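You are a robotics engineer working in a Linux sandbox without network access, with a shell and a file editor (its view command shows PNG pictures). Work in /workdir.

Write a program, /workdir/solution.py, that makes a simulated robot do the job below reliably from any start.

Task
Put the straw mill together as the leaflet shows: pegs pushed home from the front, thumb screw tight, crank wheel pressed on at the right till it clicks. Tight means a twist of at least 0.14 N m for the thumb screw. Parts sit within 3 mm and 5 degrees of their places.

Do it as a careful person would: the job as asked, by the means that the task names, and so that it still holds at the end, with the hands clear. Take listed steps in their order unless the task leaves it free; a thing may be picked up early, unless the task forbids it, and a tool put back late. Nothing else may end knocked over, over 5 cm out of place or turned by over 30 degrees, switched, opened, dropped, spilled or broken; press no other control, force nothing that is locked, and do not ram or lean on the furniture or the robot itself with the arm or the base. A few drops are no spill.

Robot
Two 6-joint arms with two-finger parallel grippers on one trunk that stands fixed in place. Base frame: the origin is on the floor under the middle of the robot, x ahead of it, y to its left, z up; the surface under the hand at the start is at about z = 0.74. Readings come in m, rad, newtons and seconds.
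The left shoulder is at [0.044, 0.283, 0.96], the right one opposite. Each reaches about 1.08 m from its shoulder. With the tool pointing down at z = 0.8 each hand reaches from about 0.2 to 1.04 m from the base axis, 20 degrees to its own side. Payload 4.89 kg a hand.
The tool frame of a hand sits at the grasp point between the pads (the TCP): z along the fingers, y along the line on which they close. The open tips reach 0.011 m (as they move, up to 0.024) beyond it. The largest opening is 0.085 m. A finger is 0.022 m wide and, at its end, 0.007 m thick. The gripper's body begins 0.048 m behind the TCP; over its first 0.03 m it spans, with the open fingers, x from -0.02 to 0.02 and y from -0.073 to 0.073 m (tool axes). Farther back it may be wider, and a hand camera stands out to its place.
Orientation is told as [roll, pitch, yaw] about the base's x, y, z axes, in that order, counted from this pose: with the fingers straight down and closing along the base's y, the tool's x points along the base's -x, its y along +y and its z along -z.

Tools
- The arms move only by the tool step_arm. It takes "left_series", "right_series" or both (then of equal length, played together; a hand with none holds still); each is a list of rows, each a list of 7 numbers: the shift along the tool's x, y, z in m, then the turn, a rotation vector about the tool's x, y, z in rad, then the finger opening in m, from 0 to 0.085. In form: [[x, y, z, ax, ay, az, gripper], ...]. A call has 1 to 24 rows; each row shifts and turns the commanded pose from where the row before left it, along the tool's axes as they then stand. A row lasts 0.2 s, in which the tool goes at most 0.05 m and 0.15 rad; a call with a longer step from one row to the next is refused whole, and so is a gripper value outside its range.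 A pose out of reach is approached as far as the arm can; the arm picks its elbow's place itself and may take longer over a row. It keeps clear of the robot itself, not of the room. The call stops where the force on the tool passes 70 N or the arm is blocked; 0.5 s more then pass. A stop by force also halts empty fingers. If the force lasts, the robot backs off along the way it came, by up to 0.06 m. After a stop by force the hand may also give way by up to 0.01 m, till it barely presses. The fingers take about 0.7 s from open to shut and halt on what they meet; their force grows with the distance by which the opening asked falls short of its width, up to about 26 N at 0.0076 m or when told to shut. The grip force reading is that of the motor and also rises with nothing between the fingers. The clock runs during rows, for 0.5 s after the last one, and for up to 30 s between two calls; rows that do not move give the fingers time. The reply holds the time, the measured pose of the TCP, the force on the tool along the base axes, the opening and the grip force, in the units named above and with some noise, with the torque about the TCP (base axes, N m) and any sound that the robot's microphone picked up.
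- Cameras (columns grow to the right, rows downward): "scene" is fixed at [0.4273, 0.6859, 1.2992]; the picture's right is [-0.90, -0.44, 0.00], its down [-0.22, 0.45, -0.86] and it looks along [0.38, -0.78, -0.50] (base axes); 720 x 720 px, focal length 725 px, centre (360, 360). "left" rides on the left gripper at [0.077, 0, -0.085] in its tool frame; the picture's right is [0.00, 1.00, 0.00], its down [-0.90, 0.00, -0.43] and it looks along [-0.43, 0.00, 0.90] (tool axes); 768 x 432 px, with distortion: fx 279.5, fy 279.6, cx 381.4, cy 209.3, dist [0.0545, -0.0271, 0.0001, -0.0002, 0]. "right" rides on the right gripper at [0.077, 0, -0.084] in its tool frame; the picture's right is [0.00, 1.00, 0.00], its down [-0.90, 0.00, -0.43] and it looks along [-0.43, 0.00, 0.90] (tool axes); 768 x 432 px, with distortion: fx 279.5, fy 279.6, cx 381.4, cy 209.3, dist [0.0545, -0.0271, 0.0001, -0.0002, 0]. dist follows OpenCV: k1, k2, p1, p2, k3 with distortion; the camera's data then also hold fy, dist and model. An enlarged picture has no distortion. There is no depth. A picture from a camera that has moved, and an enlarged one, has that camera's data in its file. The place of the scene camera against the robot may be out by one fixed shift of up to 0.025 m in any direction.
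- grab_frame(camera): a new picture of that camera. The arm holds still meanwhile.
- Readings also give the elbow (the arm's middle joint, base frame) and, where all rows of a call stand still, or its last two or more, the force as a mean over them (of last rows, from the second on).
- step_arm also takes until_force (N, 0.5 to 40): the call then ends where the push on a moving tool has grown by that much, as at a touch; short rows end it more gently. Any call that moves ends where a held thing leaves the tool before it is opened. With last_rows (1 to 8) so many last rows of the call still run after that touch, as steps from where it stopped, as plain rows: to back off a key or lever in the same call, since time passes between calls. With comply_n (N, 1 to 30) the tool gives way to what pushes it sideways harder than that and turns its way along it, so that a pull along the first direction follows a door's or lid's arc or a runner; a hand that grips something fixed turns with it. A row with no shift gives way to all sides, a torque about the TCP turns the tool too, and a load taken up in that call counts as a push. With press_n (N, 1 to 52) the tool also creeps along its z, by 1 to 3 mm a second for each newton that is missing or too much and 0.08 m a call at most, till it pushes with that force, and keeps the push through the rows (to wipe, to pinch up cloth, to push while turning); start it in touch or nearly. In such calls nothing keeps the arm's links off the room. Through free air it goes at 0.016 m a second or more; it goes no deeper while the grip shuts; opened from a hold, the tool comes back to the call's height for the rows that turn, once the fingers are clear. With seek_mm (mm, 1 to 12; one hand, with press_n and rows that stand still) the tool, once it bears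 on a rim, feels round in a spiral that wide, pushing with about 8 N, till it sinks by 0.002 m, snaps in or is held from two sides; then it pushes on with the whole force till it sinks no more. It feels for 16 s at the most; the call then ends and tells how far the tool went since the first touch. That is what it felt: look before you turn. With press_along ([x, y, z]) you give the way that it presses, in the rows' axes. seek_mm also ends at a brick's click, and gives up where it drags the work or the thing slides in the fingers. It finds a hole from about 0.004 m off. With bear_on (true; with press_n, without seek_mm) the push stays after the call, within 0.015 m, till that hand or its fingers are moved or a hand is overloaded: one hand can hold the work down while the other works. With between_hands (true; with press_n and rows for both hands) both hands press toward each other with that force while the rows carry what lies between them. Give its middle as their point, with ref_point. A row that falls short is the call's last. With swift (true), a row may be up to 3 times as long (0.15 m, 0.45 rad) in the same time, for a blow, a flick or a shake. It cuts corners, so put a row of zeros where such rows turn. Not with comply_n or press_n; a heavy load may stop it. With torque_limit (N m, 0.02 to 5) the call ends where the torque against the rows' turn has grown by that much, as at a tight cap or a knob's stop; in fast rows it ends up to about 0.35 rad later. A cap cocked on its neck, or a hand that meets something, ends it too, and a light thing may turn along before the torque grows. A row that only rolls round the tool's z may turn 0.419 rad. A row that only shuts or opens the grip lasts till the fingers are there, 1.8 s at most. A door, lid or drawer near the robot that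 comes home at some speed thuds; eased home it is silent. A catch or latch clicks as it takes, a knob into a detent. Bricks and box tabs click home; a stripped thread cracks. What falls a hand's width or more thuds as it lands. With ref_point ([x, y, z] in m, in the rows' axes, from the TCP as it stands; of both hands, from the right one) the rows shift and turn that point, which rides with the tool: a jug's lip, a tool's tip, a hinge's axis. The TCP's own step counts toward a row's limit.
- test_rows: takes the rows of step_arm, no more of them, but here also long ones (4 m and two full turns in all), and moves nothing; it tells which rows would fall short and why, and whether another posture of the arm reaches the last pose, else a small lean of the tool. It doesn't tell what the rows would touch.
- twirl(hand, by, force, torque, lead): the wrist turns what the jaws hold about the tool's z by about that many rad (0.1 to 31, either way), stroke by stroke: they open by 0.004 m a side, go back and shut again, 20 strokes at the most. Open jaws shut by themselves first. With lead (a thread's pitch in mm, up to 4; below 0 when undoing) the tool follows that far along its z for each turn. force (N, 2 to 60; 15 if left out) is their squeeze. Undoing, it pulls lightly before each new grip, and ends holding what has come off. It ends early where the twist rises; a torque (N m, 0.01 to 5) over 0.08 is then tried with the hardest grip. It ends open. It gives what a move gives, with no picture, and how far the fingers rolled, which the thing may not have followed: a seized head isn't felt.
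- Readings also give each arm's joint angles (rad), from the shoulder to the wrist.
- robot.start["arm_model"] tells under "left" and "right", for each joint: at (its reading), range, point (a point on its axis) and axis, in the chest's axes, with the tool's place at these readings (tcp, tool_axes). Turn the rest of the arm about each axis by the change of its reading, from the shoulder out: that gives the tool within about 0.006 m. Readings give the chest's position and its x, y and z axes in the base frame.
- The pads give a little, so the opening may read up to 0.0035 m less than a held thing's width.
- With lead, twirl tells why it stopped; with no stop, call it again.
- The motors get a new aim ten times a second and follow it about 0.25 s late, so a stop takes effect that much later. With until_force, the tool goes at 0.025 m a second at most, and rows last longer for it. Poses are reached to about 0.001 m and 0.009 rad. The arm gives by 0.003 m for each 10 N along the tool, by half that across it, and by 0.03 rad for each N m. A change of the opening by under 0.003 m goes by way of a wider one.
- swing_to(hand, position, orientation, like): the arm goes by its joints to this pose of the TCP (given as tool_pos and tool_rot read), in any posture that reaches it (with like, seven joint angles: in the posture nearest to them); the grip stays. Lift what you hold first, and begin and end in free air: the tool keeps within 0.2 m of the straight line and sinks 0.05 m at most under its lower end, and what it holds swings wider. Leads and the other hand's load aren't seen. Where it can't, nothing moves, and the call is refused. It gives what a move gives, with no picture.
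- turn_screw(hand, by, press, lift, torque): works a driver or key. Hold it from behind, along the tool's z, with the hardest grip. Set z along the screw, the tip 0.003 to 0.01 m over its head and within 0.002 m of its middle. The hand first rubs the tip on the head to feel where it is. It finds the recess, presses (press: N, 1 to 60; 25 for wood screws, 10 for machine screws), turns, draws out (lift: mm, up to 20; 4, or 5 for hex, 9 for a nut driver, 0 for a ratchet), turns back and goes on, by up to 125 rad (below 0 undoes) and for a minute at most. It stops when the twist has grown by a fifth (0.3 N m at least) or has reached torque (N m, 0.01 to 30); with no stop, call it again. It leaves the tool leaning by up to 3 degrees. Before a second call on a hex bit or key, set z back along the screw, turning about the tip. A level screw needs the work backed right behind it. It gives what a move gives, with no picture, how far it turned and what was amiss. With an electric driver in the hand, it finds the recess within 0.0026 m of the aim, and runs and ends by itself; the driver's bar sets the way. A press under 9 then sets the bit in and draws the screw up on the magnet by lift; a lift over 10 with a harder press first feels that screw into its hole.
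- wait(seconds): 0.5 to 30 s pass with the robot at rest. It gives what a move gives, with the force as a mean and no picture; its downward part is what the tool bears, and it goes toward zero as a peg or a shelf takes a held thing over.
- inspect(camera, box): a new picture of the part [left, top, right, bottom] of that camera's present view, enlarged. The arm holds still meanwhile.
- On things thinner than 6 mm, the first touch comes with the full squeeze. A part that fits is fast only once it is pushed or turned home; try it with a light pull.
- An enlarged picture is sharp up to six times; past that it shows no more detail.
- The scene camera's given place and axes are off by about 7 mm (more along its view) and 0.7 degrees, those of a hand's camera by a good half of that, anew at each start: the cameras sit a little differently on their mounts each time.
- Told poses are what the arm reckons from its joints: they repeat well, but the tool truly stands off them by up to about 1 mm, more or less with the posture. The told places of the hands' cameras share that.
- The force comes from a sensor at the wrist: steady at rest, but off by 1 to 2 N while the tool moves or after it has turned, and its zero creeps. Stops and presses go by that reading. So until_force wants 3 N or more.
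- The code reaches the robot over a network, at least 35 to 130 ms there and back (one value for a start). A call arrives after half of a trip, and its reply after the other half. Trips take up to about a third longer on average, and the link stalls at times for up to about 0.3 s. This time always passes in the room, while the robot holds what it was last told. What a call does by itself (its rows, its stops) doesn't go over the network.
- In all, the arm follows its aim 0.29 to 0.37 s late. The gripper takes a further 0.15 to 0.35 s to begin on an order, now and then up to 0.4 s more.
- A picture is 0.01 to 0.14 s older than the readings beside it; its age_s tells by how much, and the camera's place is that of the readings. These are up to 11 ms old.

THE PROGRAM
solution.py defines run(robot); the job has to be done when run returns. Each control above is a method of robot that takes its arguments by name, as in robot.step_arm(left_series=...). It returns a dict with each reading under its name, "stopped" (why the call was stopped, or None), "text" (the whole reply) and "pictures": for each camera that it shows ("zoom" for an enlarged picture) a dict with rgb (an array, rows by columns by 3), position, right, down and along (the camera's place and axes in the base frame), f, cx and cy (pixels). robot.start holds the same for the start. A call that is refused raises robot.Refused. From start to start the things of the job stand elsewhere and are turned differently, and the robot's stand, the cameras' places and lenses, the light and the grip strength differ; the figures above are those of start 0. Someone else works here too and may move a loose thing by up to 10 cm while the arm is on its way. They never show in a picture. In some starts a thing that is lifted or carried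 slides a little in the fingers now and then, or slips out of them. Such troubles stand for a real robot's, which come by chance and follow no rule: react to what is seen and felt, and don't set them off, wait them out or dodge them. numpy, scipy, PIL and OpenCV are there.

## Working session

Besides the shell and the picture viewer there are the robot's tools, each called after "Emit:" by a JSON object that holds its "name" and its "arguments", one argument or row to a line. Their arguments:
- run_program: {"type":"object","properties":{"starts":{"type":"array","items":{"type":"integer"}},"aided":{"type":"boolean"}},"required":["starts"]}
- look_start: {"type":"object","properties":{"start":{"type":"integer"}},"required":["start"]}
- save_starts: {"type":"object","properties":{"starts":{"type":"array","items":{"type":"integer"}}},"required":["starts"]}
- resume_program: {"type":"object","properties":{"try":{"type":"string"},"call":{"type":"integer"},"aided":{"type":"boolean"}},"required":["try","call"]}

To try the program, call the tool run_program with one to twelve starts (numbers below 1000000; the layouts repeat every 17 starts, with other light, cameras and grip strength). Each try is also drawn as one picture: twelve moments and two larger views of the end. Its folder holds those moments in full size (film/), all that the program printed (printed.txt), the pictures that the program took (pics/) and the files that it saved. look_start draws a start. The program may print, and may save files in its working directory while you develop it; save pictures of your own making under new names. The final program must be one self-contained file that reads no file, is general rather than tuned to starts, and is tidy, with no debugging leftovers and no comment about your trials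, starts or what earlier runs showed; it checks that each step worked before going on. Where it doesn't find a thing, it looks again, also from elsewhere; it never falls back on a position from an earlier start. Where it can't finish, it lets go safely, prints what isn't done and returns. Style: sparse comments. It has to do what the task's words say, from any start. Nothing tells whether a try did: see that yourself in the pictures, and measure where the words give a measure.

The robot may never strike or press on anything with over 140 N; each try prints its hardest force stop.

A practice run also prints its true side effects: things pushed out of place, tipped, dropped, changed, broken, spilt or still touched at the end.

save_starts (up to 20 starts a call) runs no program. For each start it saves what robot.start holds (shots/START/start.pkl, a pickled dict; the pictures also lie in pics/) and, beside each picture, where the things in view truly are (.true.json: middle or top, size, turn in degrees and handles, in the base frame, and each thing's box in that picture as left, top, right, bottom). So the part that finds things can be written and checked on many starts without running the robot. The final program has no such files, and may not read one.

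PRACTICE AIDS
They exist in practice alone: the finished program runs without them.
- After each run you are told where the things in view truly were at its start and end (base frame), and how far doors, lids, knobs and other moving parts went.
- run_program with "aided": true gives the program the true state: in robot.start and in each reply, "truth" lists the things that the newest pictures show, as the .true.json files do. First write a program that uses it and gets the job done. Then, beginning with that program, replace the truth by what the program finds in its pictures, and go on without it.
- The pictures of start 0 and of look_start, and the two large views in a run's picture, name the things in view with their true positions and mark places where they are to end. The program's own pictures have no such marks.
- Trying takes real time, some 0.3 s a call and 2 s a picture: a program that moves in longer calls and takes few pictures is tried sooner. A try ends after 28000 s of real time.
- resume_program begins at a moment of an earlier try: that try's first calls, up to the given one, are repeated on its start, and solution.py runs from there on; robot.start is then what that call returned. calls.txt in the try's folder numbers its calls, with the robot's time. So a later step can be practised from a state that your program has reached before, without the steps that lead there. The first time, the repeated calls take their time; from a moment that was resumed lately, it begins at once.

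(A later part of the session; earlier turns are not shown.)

```bash
cd /workdir && ./mkfinal.sh && wc -l solution.py && ls && ls runs | tail -20 && free -m
```

```text
once: ['run']
attr never read: set()
contours {'pitch', 'eye'}
long: []
  2247  13835 111192 solution.py
2247 solution.py
dev
final_035.py
final_039.py
mk.sh
mkfinal.sh
pics
runs
shots
solution.py
src
src_bak_0532
src_bak_1040
src_bak_1320
start0
views
037_start70
038_start68
039_start156
039_start157
039_start158
039_start159
039_start160
039_start161
039_start162
039_start163
040_start162
041_start162
042_start1709
042_start73
042_start74
042_start75
042_start76
042_start78
042_start79
042_start80
               total        used        free      shared  buff/cache   available
Mem:            3984         438        3188          13         628        3546
Swap:              0           0           0
```

```bash
cd /workdir && sed -n 1,520p solution.py
```

```text
"""Assembles the straw mill: models are fitted to the camera pictures, and each part is set in under force control."""
import collections
import contextlib
import functools
import itertools

import cv2
import numpy as np
from scipy import ndimage
from scipy.spatial import cKDTree
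from scipy.spatial.transform import Rotation, Slerp

MM = 0.001
X, Y, Z = np.eye(3)
DOWN = np.diag([-1.0, 1.0, -1.0])
TABLE = 0.74
OPEN = 0.085


# ---------------------------------------------------------------- geometry

def rot(v):
    return cv2.Rodrigues(np.asarray(v, float))[0]


def rotvec(R):
    return Rotation.from_matrix(R[:3, :3]).as_rotvec()


def norm(v):
    return np.linalg.norm(v, axis=-1)


def unit(v):
    return v / np.maximum(norm(v), 1e-12)[..., None]


def pose(p=(0, 0, 0), R=None):
    T = np.eye(4)
    T[:3, 3] = p
    if R is not None:
        T[:3, :3] = R
    return T


def turn(v):
    return pose(R=rot(v))


def turned(axis, degrees):
    return [turn(axis * np.radians(d)) for d in degrees]


def inv(T):
    return pose(-T[:3, :3].T @ T[:3, 3], T[:3, :3].T)


def apply(T, P):
    return np.asarray(P) @ T[:3, :3].T + T[:3, 3]


def offset(A, B):
    """The distance and the angle between two poses."""
    return norm(A[:3, 3] - B[:3, 3]), np.arccos(np.clip((np.sum(A[:3, :3] * B[:3, :3]) - 1) / 2, -1, 1))


def within(A, B, distance, angle):
    return bool(np.all(np.array(offset(A, B)) < (distance, angle)))


def spread(a, b, pitch):
    n = max(1, int(round(norm(b - a) / pitch)))
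    return a + (b - a) * ((np.arange(n) + 0.5) / n)[:, None]


def edge_rows(points, tangents, n1=(0, 0, 0), n2=(0, 0, 0), fillet=0.0):
    """Edge samples as rows of point, tangent, the two face normals and the fillet's radius."""
    columns = [np.broadcast_to(c, points.shape) for c in (points, tangents, n1, n2)]
    return np.hstack(columns + [np.full((len(points), 1), fillet)])


class Box:
    def __init__(self, xs, ys, zs, colour, fillet=0.0):
        self.lo, self.hi = np.sort([xs, ys, zs]).T * MM
        self.colour, self.fillet = colour, fillet * MM
        self.normals = np.vstack([np.eye(3), -np.eye(3)])
        self.offsets = np.r_[self.hi, -self.lo]
        self.corners = np.array(list(itertools.product(*zip(self.lo, self.hi))))

    def edges(self, pitch):
        middle = (self.lo + self.hi) / 2
        for a, b in itertools.combinations(self.corners, 2):
            if np.count_nonzero(a - b) == 1:
                n1, n2 = np.diag(np.sign(a - middle))[a == b]
                yield edge_rows(spread(a, b, pitch), unit(b - a), n1, n2, self.fillet)

    def contours(self, eye, pitch):
        return []

    def skin(self, pitch):
        ticks = [np.linspace(a, b, int(np.ceil((b - a) / pitch)) + 1) for a, b in zip(self.lo, self.hi)]
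        P = np.stack(np.meshgrid(*ticks), -1).reshape(-1, 3)
        return P[((P == self.lo) | (P == self.hi)).any(1)]


class Slanted(Box):
    """A box that is turned about the y axis, then shifted."""

    def __init__(self, at, degrees, *box):
        super().__init__(*box)
        self.T = pose(np.array(at) * MM, rot(Y * np.radians(degrees)))
        self.normals, self.corners = self.normals @ self.T[:3, :3].T, apply(self.T, self.corners)
        self.offsets += self.normals @ self.T[:3, 3]

    def skin(self, pitch):
        return apply(self.T, super().skin(pitch))


class Round:
    """A cylinder or a cone along one of the axes."""

    def __init__(self, axis, span, radii, colour, fillet=0.0, at=(0, 0, 0), rims=(0, 1)):
        self.axis, self.colour, self.fillet, self.rims = axis, colour, fillet * MM, rims
        self.ends = (np.array(at) + np.outer(span, axis)) * MM
        self.radii = np.broadcast_to(radii, 2) * MM
        self.slope = (self.radii[1] - self.radii[0]) / ((span[1] - span[0]) * MM)
        out = spokes(axis, 16)
        side = unit(out - self.slope * axis)
        self.corners = np.vstack([c + r * out for c, r in zip(self.ends, self.radii)])
        self.normals = np.vstack([side, -axis, axis])
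        self.offsets = np.r_[(side * self.corners[:16]).sum(1) - 0.02 * self.radii.max(),
                             -self.ends[0] @ axis, self.ends[1] @ axis]

    def edges(self, pitch):
        for k in self.rims:
            out = spokes(self.axis, max(8, int(2 * np.pi * self.radii[k] / pitch)))
            yield edge_rows(self.ends[k] + self.radii[k] * out, np.cross(self.axis, out),
                            out, (2 * k - 1) * self.axis, self.fillet)

    def contours(self, eye, pitch):
        along = (eye - self.ends[0]) @ self.axis
        across = eye - self.ends[0] - along * self.axis
        c = (self.radii[0] + self.slope * along) / max(norm(across), 1e-9)
        if abs(c) < 0.95:
            for s in (-1, 1):
                out = c * unit(across) + s * np.sqrt(1 - c * c) * np.cross(self.axis, unit(across))
                a, b = self.ends + np.outer(self.radii, out)
                yield edge_rows(spread(a, b, pitch), unit(b - a))

    def skin(self, pitch):
        (a, b), (ra, rb) = self.ends, self.radii
        rings = [(a + k * (b - a), ra + k * (rb - ra)) for k in np.linspace(0, 1, int(norm(b - a) / pitch) + 2)]
        rings += [(c, r) for c, full in ((a, ra), (b, rb)) for r in np.arange(0, full, pitch)]
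        return np.vstack([c + r * spokes(self.axis, int(2 * np.pi * r / pitch) + 1) for c, r in rings])


def spokes(axis, n):
    a = np.arange(n) * 2 * np.pi / n
    return np.outer(np.cos(a), np.roll(axis, 1)) + np.outer(np.sin(a), np.roll(axis, 2))


def ring(centre, axis, radius):
    out = spokes(axis, int(4 * radius))
    return edge_rows((np.array(centre) + radius * out) * MM, np.cross(axis, out))


def window(centre, u, v):
    c = [(np.array(centre) + i * u + j * v) * MM for i, j in ((-1, -1), (1, -1), (1, 1), (-1, 1))]
    return np.vstack([edge_rows(spread(a, b, 1.5 * MM), unit(b - a)) for a, b in zip(c, c[1:] + c[:1])])


class Shape:
    """A union of convex solids, with marks (the rims of holes) on its faces."""

    def __init__(self, solids, marks=(), pitch=2.0):
        self.solids, self.marks, self.pitch = solids, marks, pitch * MM
        self.corners = np.vstack([s.corners for s in solids])
        self.lo, self.hi = self.corners.min(0), self.corners.max(0)
        self.middle = (self.lo + self.hi) / 2
        self.radius = norm(self.corners - self.middle).max()

    def skin(self):
        P = np.vstack([s.skin(max(self.pitch, 3 * MM)) for s in self.solids])
        return P[self.distance(P) > -0.2 * MM]

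    def edges(self):
        rows = np.vstack([e for s in self.solids for e in s.edges(self.pitch)])
        P, a, b = rows[:, :3], rows[:, 6:9] * 0.3 * MM, rows[:, 9:12] * 0.3 * MM
        beside = (self.distance(P + a - b) < 0).astype(int) + (self.distance(P - a + b) < 0)
        opposite = self.distance(P + a + b) < 0
        rows[opposite, 12] = 0
        return np.vstack([rows[beside == opposite], *self.marks])

    def distances(self, P):
        return np.array([(s.normals @ P.T - s.offsets[:, None]).max(0) for s in self.solids])

    def distance(self, P):
        return self.distances(P).min(0)

    def cast(self, origin, rays, grow=0.0):
        """For each solid, the multiple of each ray at which it enters the solid, or infinity."""
        hits = []
        for s in self.solids:
            rate = rays @ s.normals.T
            rate[np.abs(rate) < 1e-12] = 1e-12
            t = (s.offsets + grow - origin @ s.normals.T) / rate
            enter = np.where(rate < 0, t, 0).max(-1)
            leave = np.where(rate > 0, t, np.inf).min(-1)
            hits.append(np.where((enter > 0) & (enter < leave), enter, np.inf))
        return np.array(hits)

    def outline(self, eye):
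        """Points and tangents of the edges as they appear from the eye."""
        rows = np.vstack([self.edges] + [c for s in self.solids for c in s.contours(eye, self.pitch)])
        rows = rows[self.cast(eye, rows[:, :3] - eye, -0.1 * MM).min(0) > 1]
        P, D, n1, n2, r = np.split(rows, [3, 6, 9, 12], axis=1)
        sight = unit(eye - P)
        f1, f2 = (n1 * sight).sum(1), (n2 * sight).sum(1)
        graze = unit(np.cross(D, sight))
        graze *= np.sign((graze * (n1 + n2)).sum(1))[:, None]
        crease = (f1 > 0) & (f2 > 0)
        out = np.where(crease[:, None], unit(n1 + n2), graze)
        weight = np.where(crease & (r[:, 0] > 0), 0.3, 1.0)
        return P + r * (out - n1 - n2), D, weight


# ---------------------------------------------------------------- the kit, in mm
# The mill's axes: x to its right, y to its back, z up from the table.

def mirrored(xs, ys, zs, colour, fillet=0.0):
    def both(s):
        return {tuple(sorted(s)), tuple(sorted(-v for v in s))}
    return [Box(a, b, zs, colour, fillet) for a in sorted(both(xs)) for b in sorted(both(ys))]


def chamfered(axis, span, radius, colour, cut, ends=(0, 1)):
    inner = span[0] + cut * (0 in ends), span[1] - cut * (1 in ends)
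    cones = [Round(axis, (span[0], inner[0] + 1e-3), (radius - cut, radius), colour, rims=(0,)),
             Round(axis, (inner[1] - 1e-3, span[1]), (radius, radius - cut), colour, rims=(1,))]
    return [Round(axis, inner, radius, colour)] + [cones[k] for k in ends]


def roller(colour, right_end):
    return Shape(chamfered(X, (-45, 45), 20, colour, 1.5) + chamfered(X, (-64, -45), 6, 'steel', 1.0, (0,))
                 + chamfered(X, (45, right_end), 6, 'steel', 1.0, (1,)))


SHAPES = {
    'mill': Shape(
        mirrored((-85, 85), (-90, 90), (0, 14), 'wood', 1.5)
        + mirrored((46, 64), (10.7, 28), (14, 152.3), 'red', 0.8)
        + mirrored((46, 64), (6.6, 10.7), (14, 129.3), 'red', 0.8)
        + mirrored((46, 64), (-6.6, 6.6), (14, 45.3), 'red', 0.8)
        + mirrored((-22, 22), (42.1, 70.1), (14, 53.5), 'red', 1.5)
        + mirrored((-15, 15), (52.1, 60.1), (53.5, 67), 'wood', 1.5),
        [window((x, y, 138.3), 3.85 * X, 3.85 * Z) for x in (-55, 55) for y in (-28, -10.7, 10.7, 28)], pitch=3.0),
    'pale roller': roller('pale', 83),
    'dark roller': roller('dark', 64),
    'saddle': Shape(
        mirrored((-37.5, 37.5), (-5.8, 5.8), (15.5, 25.5), 'brass', 0.6)
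        + mirrored((37.5, 45.2), (-11, 11), (15.5, 25.5), 'brass', 0.6)
        + mirrored((45.2, 47), (-5.8, 5.8), (15.5, 25.5), 'brass', 0.6)
        + mirrored((47, 63), (-5.8, 5.8), (0, 25.5), 'brass', 0.6)),
    'bridge': Shape(
        mirrored((-45.3, 45.3), (-16, 16), (0, 18), 'wood', 0.6)
        + mirrored((45.3, 68), (-10, 10), (0, 18), 'wood', 0.6),
        [ring((0, 0, 18), Z, 8.5), ring((0, 0, 18), Z, 4.0), window((0, 0, 0), 4.5 * X, 4.5 * Y)]
        + [window((x, y, 9), 4.0 * X, 4.0 * Z) for x in (-55, 55) for y in (-10, 10)]),
    'peg': Shape(
        [Box((-9, 9), (-24, 0), (-9, 9), 'dark', 2.0), Round(Y, (0, 56), 3.0, 'wood', rims=(0,)),
         Round(Y, (56, 60), (3.0, 1.1), 'wood', rims=(1,))], pitch=1.5),
    'screw': Shape(
        [Round(Z, (0, 29), 3.8, 'steel', 1.2), Round(Z, (29, 32), 7, 'brass')]
        + chamfered(Z, (32, 44), 15.7, 'brass', 1.1, (1,)), pitch=1.5),
    'guide': Shape(
        mirrored((-27, 27), (-30, 30), (0, 14.7), 'wood') + mirrored((21.6, 27), (-30, 30), (14.7, 21), 'dark', 0.8),
        [window((0, 0, z), 15.4 * X, 4.4 * Y) for z in (0, 14.7)]),
    'wheel': Shape(
        [Round(Z, (0, 14), 28, 'red'), Round(Z, (14, 17), 11, 'steel', 1.0, rims=(1,)),
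         Round(Z, (14, 20), 4.4, 'pale', at=(20, 0, 0), rims=(0,)),
         Round(Z, (20, 26), (4.4, 6.6), 'pale', at=(20, 0, 0), rims=()),
         Round(Z, (26, 40), (6.6, 7.1), 'pale', 2.5, at=(20, 0, 0), rims=(1,))]),
    'block': Shape(mirrored((-22, 22), (-22, 22), (0, 24), 'wood'), [window((0, 0, 24), 4.7 * X, 4.7 * Y)]),
    'cradle': Shape(mirrored((-40, 40), (-40, 40), (-25, -20), 'wood')
                    + mirrored((-40, 40), (13, 20), (-20, -15), 'wood')),
    'leaflet': Shape([Box((-210, 210), (41 * k, 41 * k + 41), (0, 2), 'white') for k in range(8)], pitch=8.0),
}


def resting(kind, *turns):
    """The part on the table in each of the given attitudes."""
    return [pose(-apply(T, SHAPES[kind].corners)[:, 2].min() * Z) @ T for T in turns]


# How each thing can lie, the usual way first.
STANCES = {
    'pale roller': resting('pale roller', np.eye(4)),
    'dark roller': resting('dark roller', np.eye(4)),
    'saddle': resting('saddle', *turned(X, (0, 72, 180))),
    'bridge': resting('bridge', *turned(X, (0, 90, 180))),
    'peg': resting('peg', np.eye(4)),
    'screw': resting('screw', *turned(X, (0, 69, 180, 90))),
    'guide': resting('guide', *turned(X, (0, 90, 180)), *turned(Y, [90])),
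    'wheel': resting('wheel', *turned(Y, (0, 90, 149))),
    'block': resting('block', np.eye(4)),
}
RESTS = {kind: stances[kind == 'screw'] for kind, stances in STANCES.items()}
SPINS = {'pale roller': X, 'dark roller': X, 'screw': Z, 'wheel': Z}


def upright(kind, T):
    """Of the poses in which the part looks the same, the one nearest to upright."""
    if kind == 'peg':
        return max((T @ A for A in turned(Y, range(0, 360, 90))), key=lambda U: U[2, 2])
    return T @ turn(X * -np.arctan2(T[2, 1], T[2, 2])) if 'roller' in kind else T


def spun(kind, T, like):
    """The pose of a round part, turned about its own axis to go with the other pose."""
    axis = SPINS.get(kind, 0 * Z)
    return T @ turn(axis * (rotvec(inv(T) @ like) @ axis))


def headings(kind, stance):
    """Turns about the vertical that make the thing look different, close enough for a search."""
    shape = SHAPES[kind]
    same = [np.abs(shape.distance(apply(inv(stance) @ h @ stance, shape.skin))).max() < MM
            for h in turned(Z, (10, 90, 180, 360))]
    return turned(Z, range(0, (10, 90, 180, 360)[same.index(True)], 10 if shape.radius > 0.043 else 15))


class Step:
    """A step of the leaflet: where a part sits, in which attitudes, and how it goes in."""

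    def __init__(self, name, kind, seat, attitudes, way, depth, standoff=(0, 0, 20), shorts=(0,)):
        self.name, self.kind, self.way, self.depth, self.shorts = name, kind, way, depth * MM, shorts
        self.goals = [pose(np.array(seat) * MM) @ A for A in attitudes]
        self.entry = -way * (self.depth + 5 * MM)
        self.standoff = self.entry + np.array(standoff) * MM

    def nearest_goal(self, T):
        return spun(self.kind, min(self.goals, key=lambda G: offset(G, T)[1]), T)

    def errors(self, T):
        """How far a part at this pose stands out of its seat and to the side, how it tilts, and its whole turn."""
        goal = self.nearest_goal(T)
        shift, angle = (goal - T)[:3, 3], rotvec(T @ inv(goal))
        return shift @ self.way, norm(np.cross(shift, self.way)), norm(np.cross(angle, self.way)), norm(angle)

    def begun(self, T):
        out, aside, tilt, _ = self.errors(T)
        return -0.012 < out < self.depth - 2 * MM and aside < 4 * MM and tilt < 0.25

    def seated(self, T, proud, square):
        out, aside, tilt, angle = self.errors(T)
        return -0.012 < out < proud and aside < 2.6 * MM and (angle if square else tilt) < np.radians(4)


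EITHER_WAY = turned(Z, (0, 180))
ROLLED = turned(X, range(-54, 55, 6))
STEPS = [
    Step('pale roller', 'pale roller', (0, 0, 51.3), ROLLED, -Z, 121, shorts=(0, 4)),
    Step('dark roller', 'dark roller', (0, 0, 91.3), [a @ b for a in EITHER_WAY for b in ROLLED], -Z, 81),
    Step('saddle', 'saddle', (0, 0, 97.3), EITHER_WAY, -Z, 55),
    Step('bridge', 'bridge', (0, 0, 129.3), EITHER_WAY, -Z, 23),
    Step('left peg', 'peg', (-55, -28, 138.3), turned(Y, range(0, 360, 90)), Y, 60, (0, -20, 15)),
    Step('right peg', 'peg', (55, -28, 138.3), turned(Y, range(0, 360, 90)), Y, 60, (0, -20, 15)),
    Step('thumb screw', 'screw', (0, 0, 132), turned(Z, range(0, 360, 30)), -Z, 15.3),
    Step('back guide', 'guide', (0, 56.1, 53.8), EITHER_WAY, -Z, 13.2, (0, 0, 8), (0, 4, 7, 9.5)),
    Step('front guide', 'guide', (0, -56.1, 53.8), EITHER_WAY, -Z, 13.2, (0, -25, 15)),
    Step('crank wheel', 'wheel', (69, 0, 51.3), [A @ turn(Y * np.pi / 2) for A in turned(X, range(0, 360, 15))], -X, 14,
         (1, 0, 20)),
]


# ---------------------------------------------------------------- fitting models to pictures

class Slack:
    """A small unknown shift and turn, with the spread that each component is expected to have."""

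    def __init__(self, shift, angle):
        self.sigma = np.r_[np.broadcast_to(shift, 3), np.broadcast_to(angle, 3)] + 1e-7
        self.x = np.zeros(6)

    @property
    def T(self):
        return pose(self.x[:3], rot(self.x[3:]))


class Body:
    """A shape at a pose, which a fit may change about a pivot."""

    def __init__(self, kind, T, shape=None):
        self.kind, self.shape, self.propped = kind, shape or SHAPES[kind], False
        self.loosen(T, 0, 0)

    def loosen(self, T, shift, angle, pivot=None):
        self.pivot = pose(apply(T, self.shape.middle)) if pivot is None else pivot
        self.rest, self.slack = inv(self.pivot) @ T, Slack(shift, angle)
        return self

    @property
    def T(self):
        return self.pivot @ self.slack.T @ self.rest

    @property
    def middle(self):
        return apply(self.T, self.shape.middle)


class View:
    """An undistorted picture with its camera, and the parts of the robot that screen it."""

    def __init__(self, picture, mount, screens=()):
        self.rgb = cv2.GaussianBlur(picture['rgb'].astype(np.float32), (0, 0), 0.8)
        self.f, self.centre = picture['f'], np.array([picture['cx'], picture['cy']]) - 0.5
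        self.size = np.array(self.rgb.shape[1::-1])
        self.told = camera_pose(picture)
        self.mount, self.slack = mount, Slack(0.4 * MM, 0.0012)
        self.screens = list(screens)

    @property
    def T(self):
        return self.told @ self.mount.T @ self.slack.T

    def project(self, P):
        C = apply(inv(self.T), P)
        return self.f * C[..., :2] / np.maximum(C[..., 2:], 1e-3) + self.centre

    def holds(self, uv, margin=2):
        return ((uv > margin) & (uv < self.size - 1 - margin)).all(-1)

    def hits(self, P, bodies, grow):
        """For each body: the sight lines to the points that pass near it, and where they meet its solids."""
        eye = self.T[:3, 3]
        rays = unit(P - eye)
        for b in list(bodies) + self.screens:
            T = b.T
            near = np.flatnonzero(norm(np.cross(rays, apply(T, b.shape.middle) - eye)) < b.shape.radius + grow)
            if len(near):
                yield b, near, b.shape.cast(apply(inv(T), eye), (P[near] - eye) @ T[:3, :3], grow)

    def hidden(self, P, bodies):
        mask = np.zeros(len(P), bool)
        for _, near, hits in self.hits(P, bodies, 0.5 * MM):
            mask[near] |= hits.min(0) < 1
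        return mask

    def render(self, bodies, grow):
        """The depth and the name of the colour that the bodies would show, in a coarse picture."""
        uv = np.stack(np.meshgrid(*(np.arange(1.5, n, 4) for n in self.size)), -1)
        P = apply(self.T, np.dstack([(uv - self.centre) / self.f, np.ones(uv.shape[:2])]).reshape(-1, 3))
        depth, colour = np.full(len(P), 9, np.float32), np.full(len(P), 'green')
        for b, near, hits in self.hits(P, bodies, grow):
            front = hits.min(0) < depth[near]
            depth[near[front]] = hits.min(0)[front]
            colour[near[front]] = np.array([s.colour for s in b.shape.solids])[hits.argmin(0)[front]]
        return depth.reshape(uv.shape[:2]), colour.reshape(uv.shape[:2])

    def enlarged(self, coarse):
        return cv2.resize(coarse.astype(np.float32), tuple(map(int, self.size)), interpolation=cv2.INTER_NEAREST)


def camera_pose(picture):
    U, _, V = np.linalg.svd(np.array([picture['right'], picture['down'], picture['along']]).T)
    return pose(picture['position'], U @ V)


def sample(image, uv):
    uv = uv.astype(np.float32)
    return cv2.remap(image, uv[..., 0], uv[..., 1], cv2.INTER_LINEAR, borderMode=cv2.BORDER_REPLICATE)


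class Trace:
    """The visible edges of a body in a view, and the picture's edges within a reach (in metres) of them."""
    PEAKS = 4

    def __init__(self, view, body, others, reach):
        self.view, self.body = view, body
        T = body.T
        P, D, weight = body.shape.outline(apply(inv(T), view.T[:3, 3]))
        W = apply(T, P)
        uv = view.project(W)
        along = (view.project(W + D @ T[:3, :3].T * 1e-4) - uv) / 1e-4
        scale = view.f / np.maximum(apply(inv(view.T), W)[:, 2], 1e-3)
        keep = view.holds(uv, 5) & (norm(along) > 0.25 * scale)
        keep[keep] = ~view.hidden(W[keep], [o for o in others if o is not body])
        self.P, self.uv, self.weight, self.scale = P[keep], uv[keep], weight[keep], scale[keep]
        if not keep.any():
            return
        along = unit(along[keep])
        self.normal = along[:, ::-1] * [1, -1]
        n = int(np.clip(reach * np.median(self.scale), 4, 60)) + 2
        steps = np.arange(-n, n + 1.0)
        line = self.uv[:, None] + steps[None, :, None] * self.normal[:, None]
        colour = sum(sample(view.rgb, line + k * along[:, None]) for k in (-1.5, 0, 1.5)) / 3
        slope = (colour[:, 2:] - colour[:, :-2]) / 2
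        level = cv2.blur(colour, (7, 1), borderType=cv2.BORDER_REPLICATE)[:, 1:-1] + 8
        bright = (slope * unit(level)).sum(-1)
        g = np.sqrt(bright ** 2 + 6 * np.maximum((slope ** 2).sum(-1) - bright ** 2, 0))
        a, b, c = g[:, :-2], g[:, 1:-1], g[:, 2:]
        strength = np.where((b > a) & (b >= c), b / (norm(level[:, 1:-1]) + 30), 0)
        place = steps[2:-2] + 0.5 * (a - c) / np.minimum(a - 2 * b + c, -1e-6)
        best = np.argsort(-strength, axis=1)[:, :self.PEAKS]
        self.found = np.take_along_axis(place, best, 1)
        self.strength = np.clip((np.take_along_axis(strength, best, 1) - 0.018) / 0.07, 0, 1.5)

    def best_shift(self, reach):
        """The shift, of up to so many pixels, that lays the outline on the strongest edges."""
        rgb, uv, normal = self.view.rgb, self.uv[::3], self.normal[::3]
        slopes = [g / (norm(rgb)[..., None] + 40) for g in np.gradient(rgb, axis=(1, 0))]
        shifts = np.array(list(itertools.product(range(-reach, reach + 1), repeat=2)))
        across = sum(sample(g, uv + shifts[:, None]) * n[:, None] for g, n in zip(slopes, normal.T))
        return shifts[np.minimum(norm(across), 0.12).mean(1).argmax()]

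    def match(self, blur):
        """Each sample's offset in pixels to its likeliest edge, the belief in it, and the sample's place."""
        W = apply(self.body.T, self.P)
```

```bash
cd /workdir && cat dev/p4.py; cat mkfinal.sh; cat mk.sh; ls dev/lay
```

```text
from lib import *
import lib
lib.note=lambda *a:None
for f in sys.argv[1:]:
    S=pickle.load(open(f,'rb')); job=thaw(Fake(None),S); b=job.bench; M=b.mill.T; out=[]
    for st in job.undone():
        t=time.time(); txt=''
        try:
            for k in range(4):
                part,leg=job.choose(st); p,q=part.T@leg.grip,leg.target.T@leg.grip
                if leg.cost>3.3 or k: txt+=f" {leg.hand.side[0]}{leg.cost:.1f}{'^'*int((leg.target.short or 0)*250+.1)} {np.degrees(np.arccos(-p[2,2]*.99999)):.0f}/{np.degrees(np.arccos(-q[2,2]*.99999)):.0f} w{leg.width*1000:.0f}{'k'*bool(leg.skew)}"+('' if leg.target.seat else str(leg.target.T[:2,3]))
                part.loosen(leg.target.T,0,0)
                if leg.target.seat: break
        except Setback: txt+=' ----'; part=[q for q in b.loose if q.kind==st.kind][0]
        if txt: out.append(f'{st.name[:2]}{txt} {time.time()-t:.0f}s')
        b.loose.remove(part); b.mounted[st]=Body(st.kind,M@(pose(-.0077*Z) if st.kind=='screw' else np.eye(4))@st.goals[0])
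    print(f.split('/')[-2:],M[:2,3],'|'.join(out),flush=True)
#!/bin/bash
cd /workdir; python - <<'P'
import glob,re
s=''.join(l for f in sorted(glob.glob('src/[a-m]_*.py')) for l in open(f) if '#dbg' not in l)
s=re.sub(r'\n+# ------', '\n\n\n# ------', s); s=re.sub(r'\n{4,}','\n\n\n',s)
open('solution.py','w').write(s)
import ast,collections
t=ast.parse(s); words=collections.Counter(re.findall(r'\w+',s))
names={n.name for n in ast.walk(t) if isinstance(n,(ast.FunctionDef,ast.ClassDef))}|{n.id for n in ast.walk(t) if isinstance(n,ast.Name) and isinstance(n.ctx,ast.Store)}|{n.attr for n in ast.walk(t) if isinstance(n,ast.Attribute) and isinstance(n.ctx,ast.Store)}|{n.arg for n in ast.walk(t) if isinstance(n,ast.arg)}
print('once:',[n for n in names if words[n]<2])
loads={n.attr for n in ast.walk(t) if isinstance(n,ast.Attribute) and isinstance(n.ctx,ast.Load)}
print('attr never read:',{n.attr for n in ast.walk(t) if isinstance(n,ast.Attribute) and isinstance(n.ctx,ast.Store)}-loads)
for f in ast.walk(t):
    if isinstance(f,ast.FunctionDef):
        st={n.id for n in ast.walk(f) if isinstance(n,ast.Name) and isinstance(n.ctx,ast.Store)}|{a.arg for a in f.args.args}
        ld={n.id for n in ast.walk(f) if isinstance(n,ast.Name) and isinstance(n.ctx,ast.Load)}
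        if st-ld-{'_','self'}: print(f.name,st-ld-{'_','self'})
print('long:',[(i+1,len(l)) for i,l in enumerate(s.split('\n')) if len(l)>120])
P
python -c "import solution"; wc solution.py
#!/bin/bash
# mk.sh main [checkpoint.pkl]
cd /workdir; cat src/[a-m]_*.py src/y_dev.py > solution.py
[ -n "$2" ] && python -c "import base64,zlib,sys;print('BLOB =',base64.b64encode(zlib.compress(open('$2','rb').read())))" >> solution.py || echo "BLOB = None" >> solution.py
cat src/$1.py >> solution.py; python -c "import solution"
0.pkl
1.pkl
10.pkl
11.pkl
12.pkl
13.pkl
14.pkl
15.pkl
16.pkl
2.pkl
3.pkl
4.pkl
5.pkl
6.pkl
7.pkl
8.pkl
9.pkl
```

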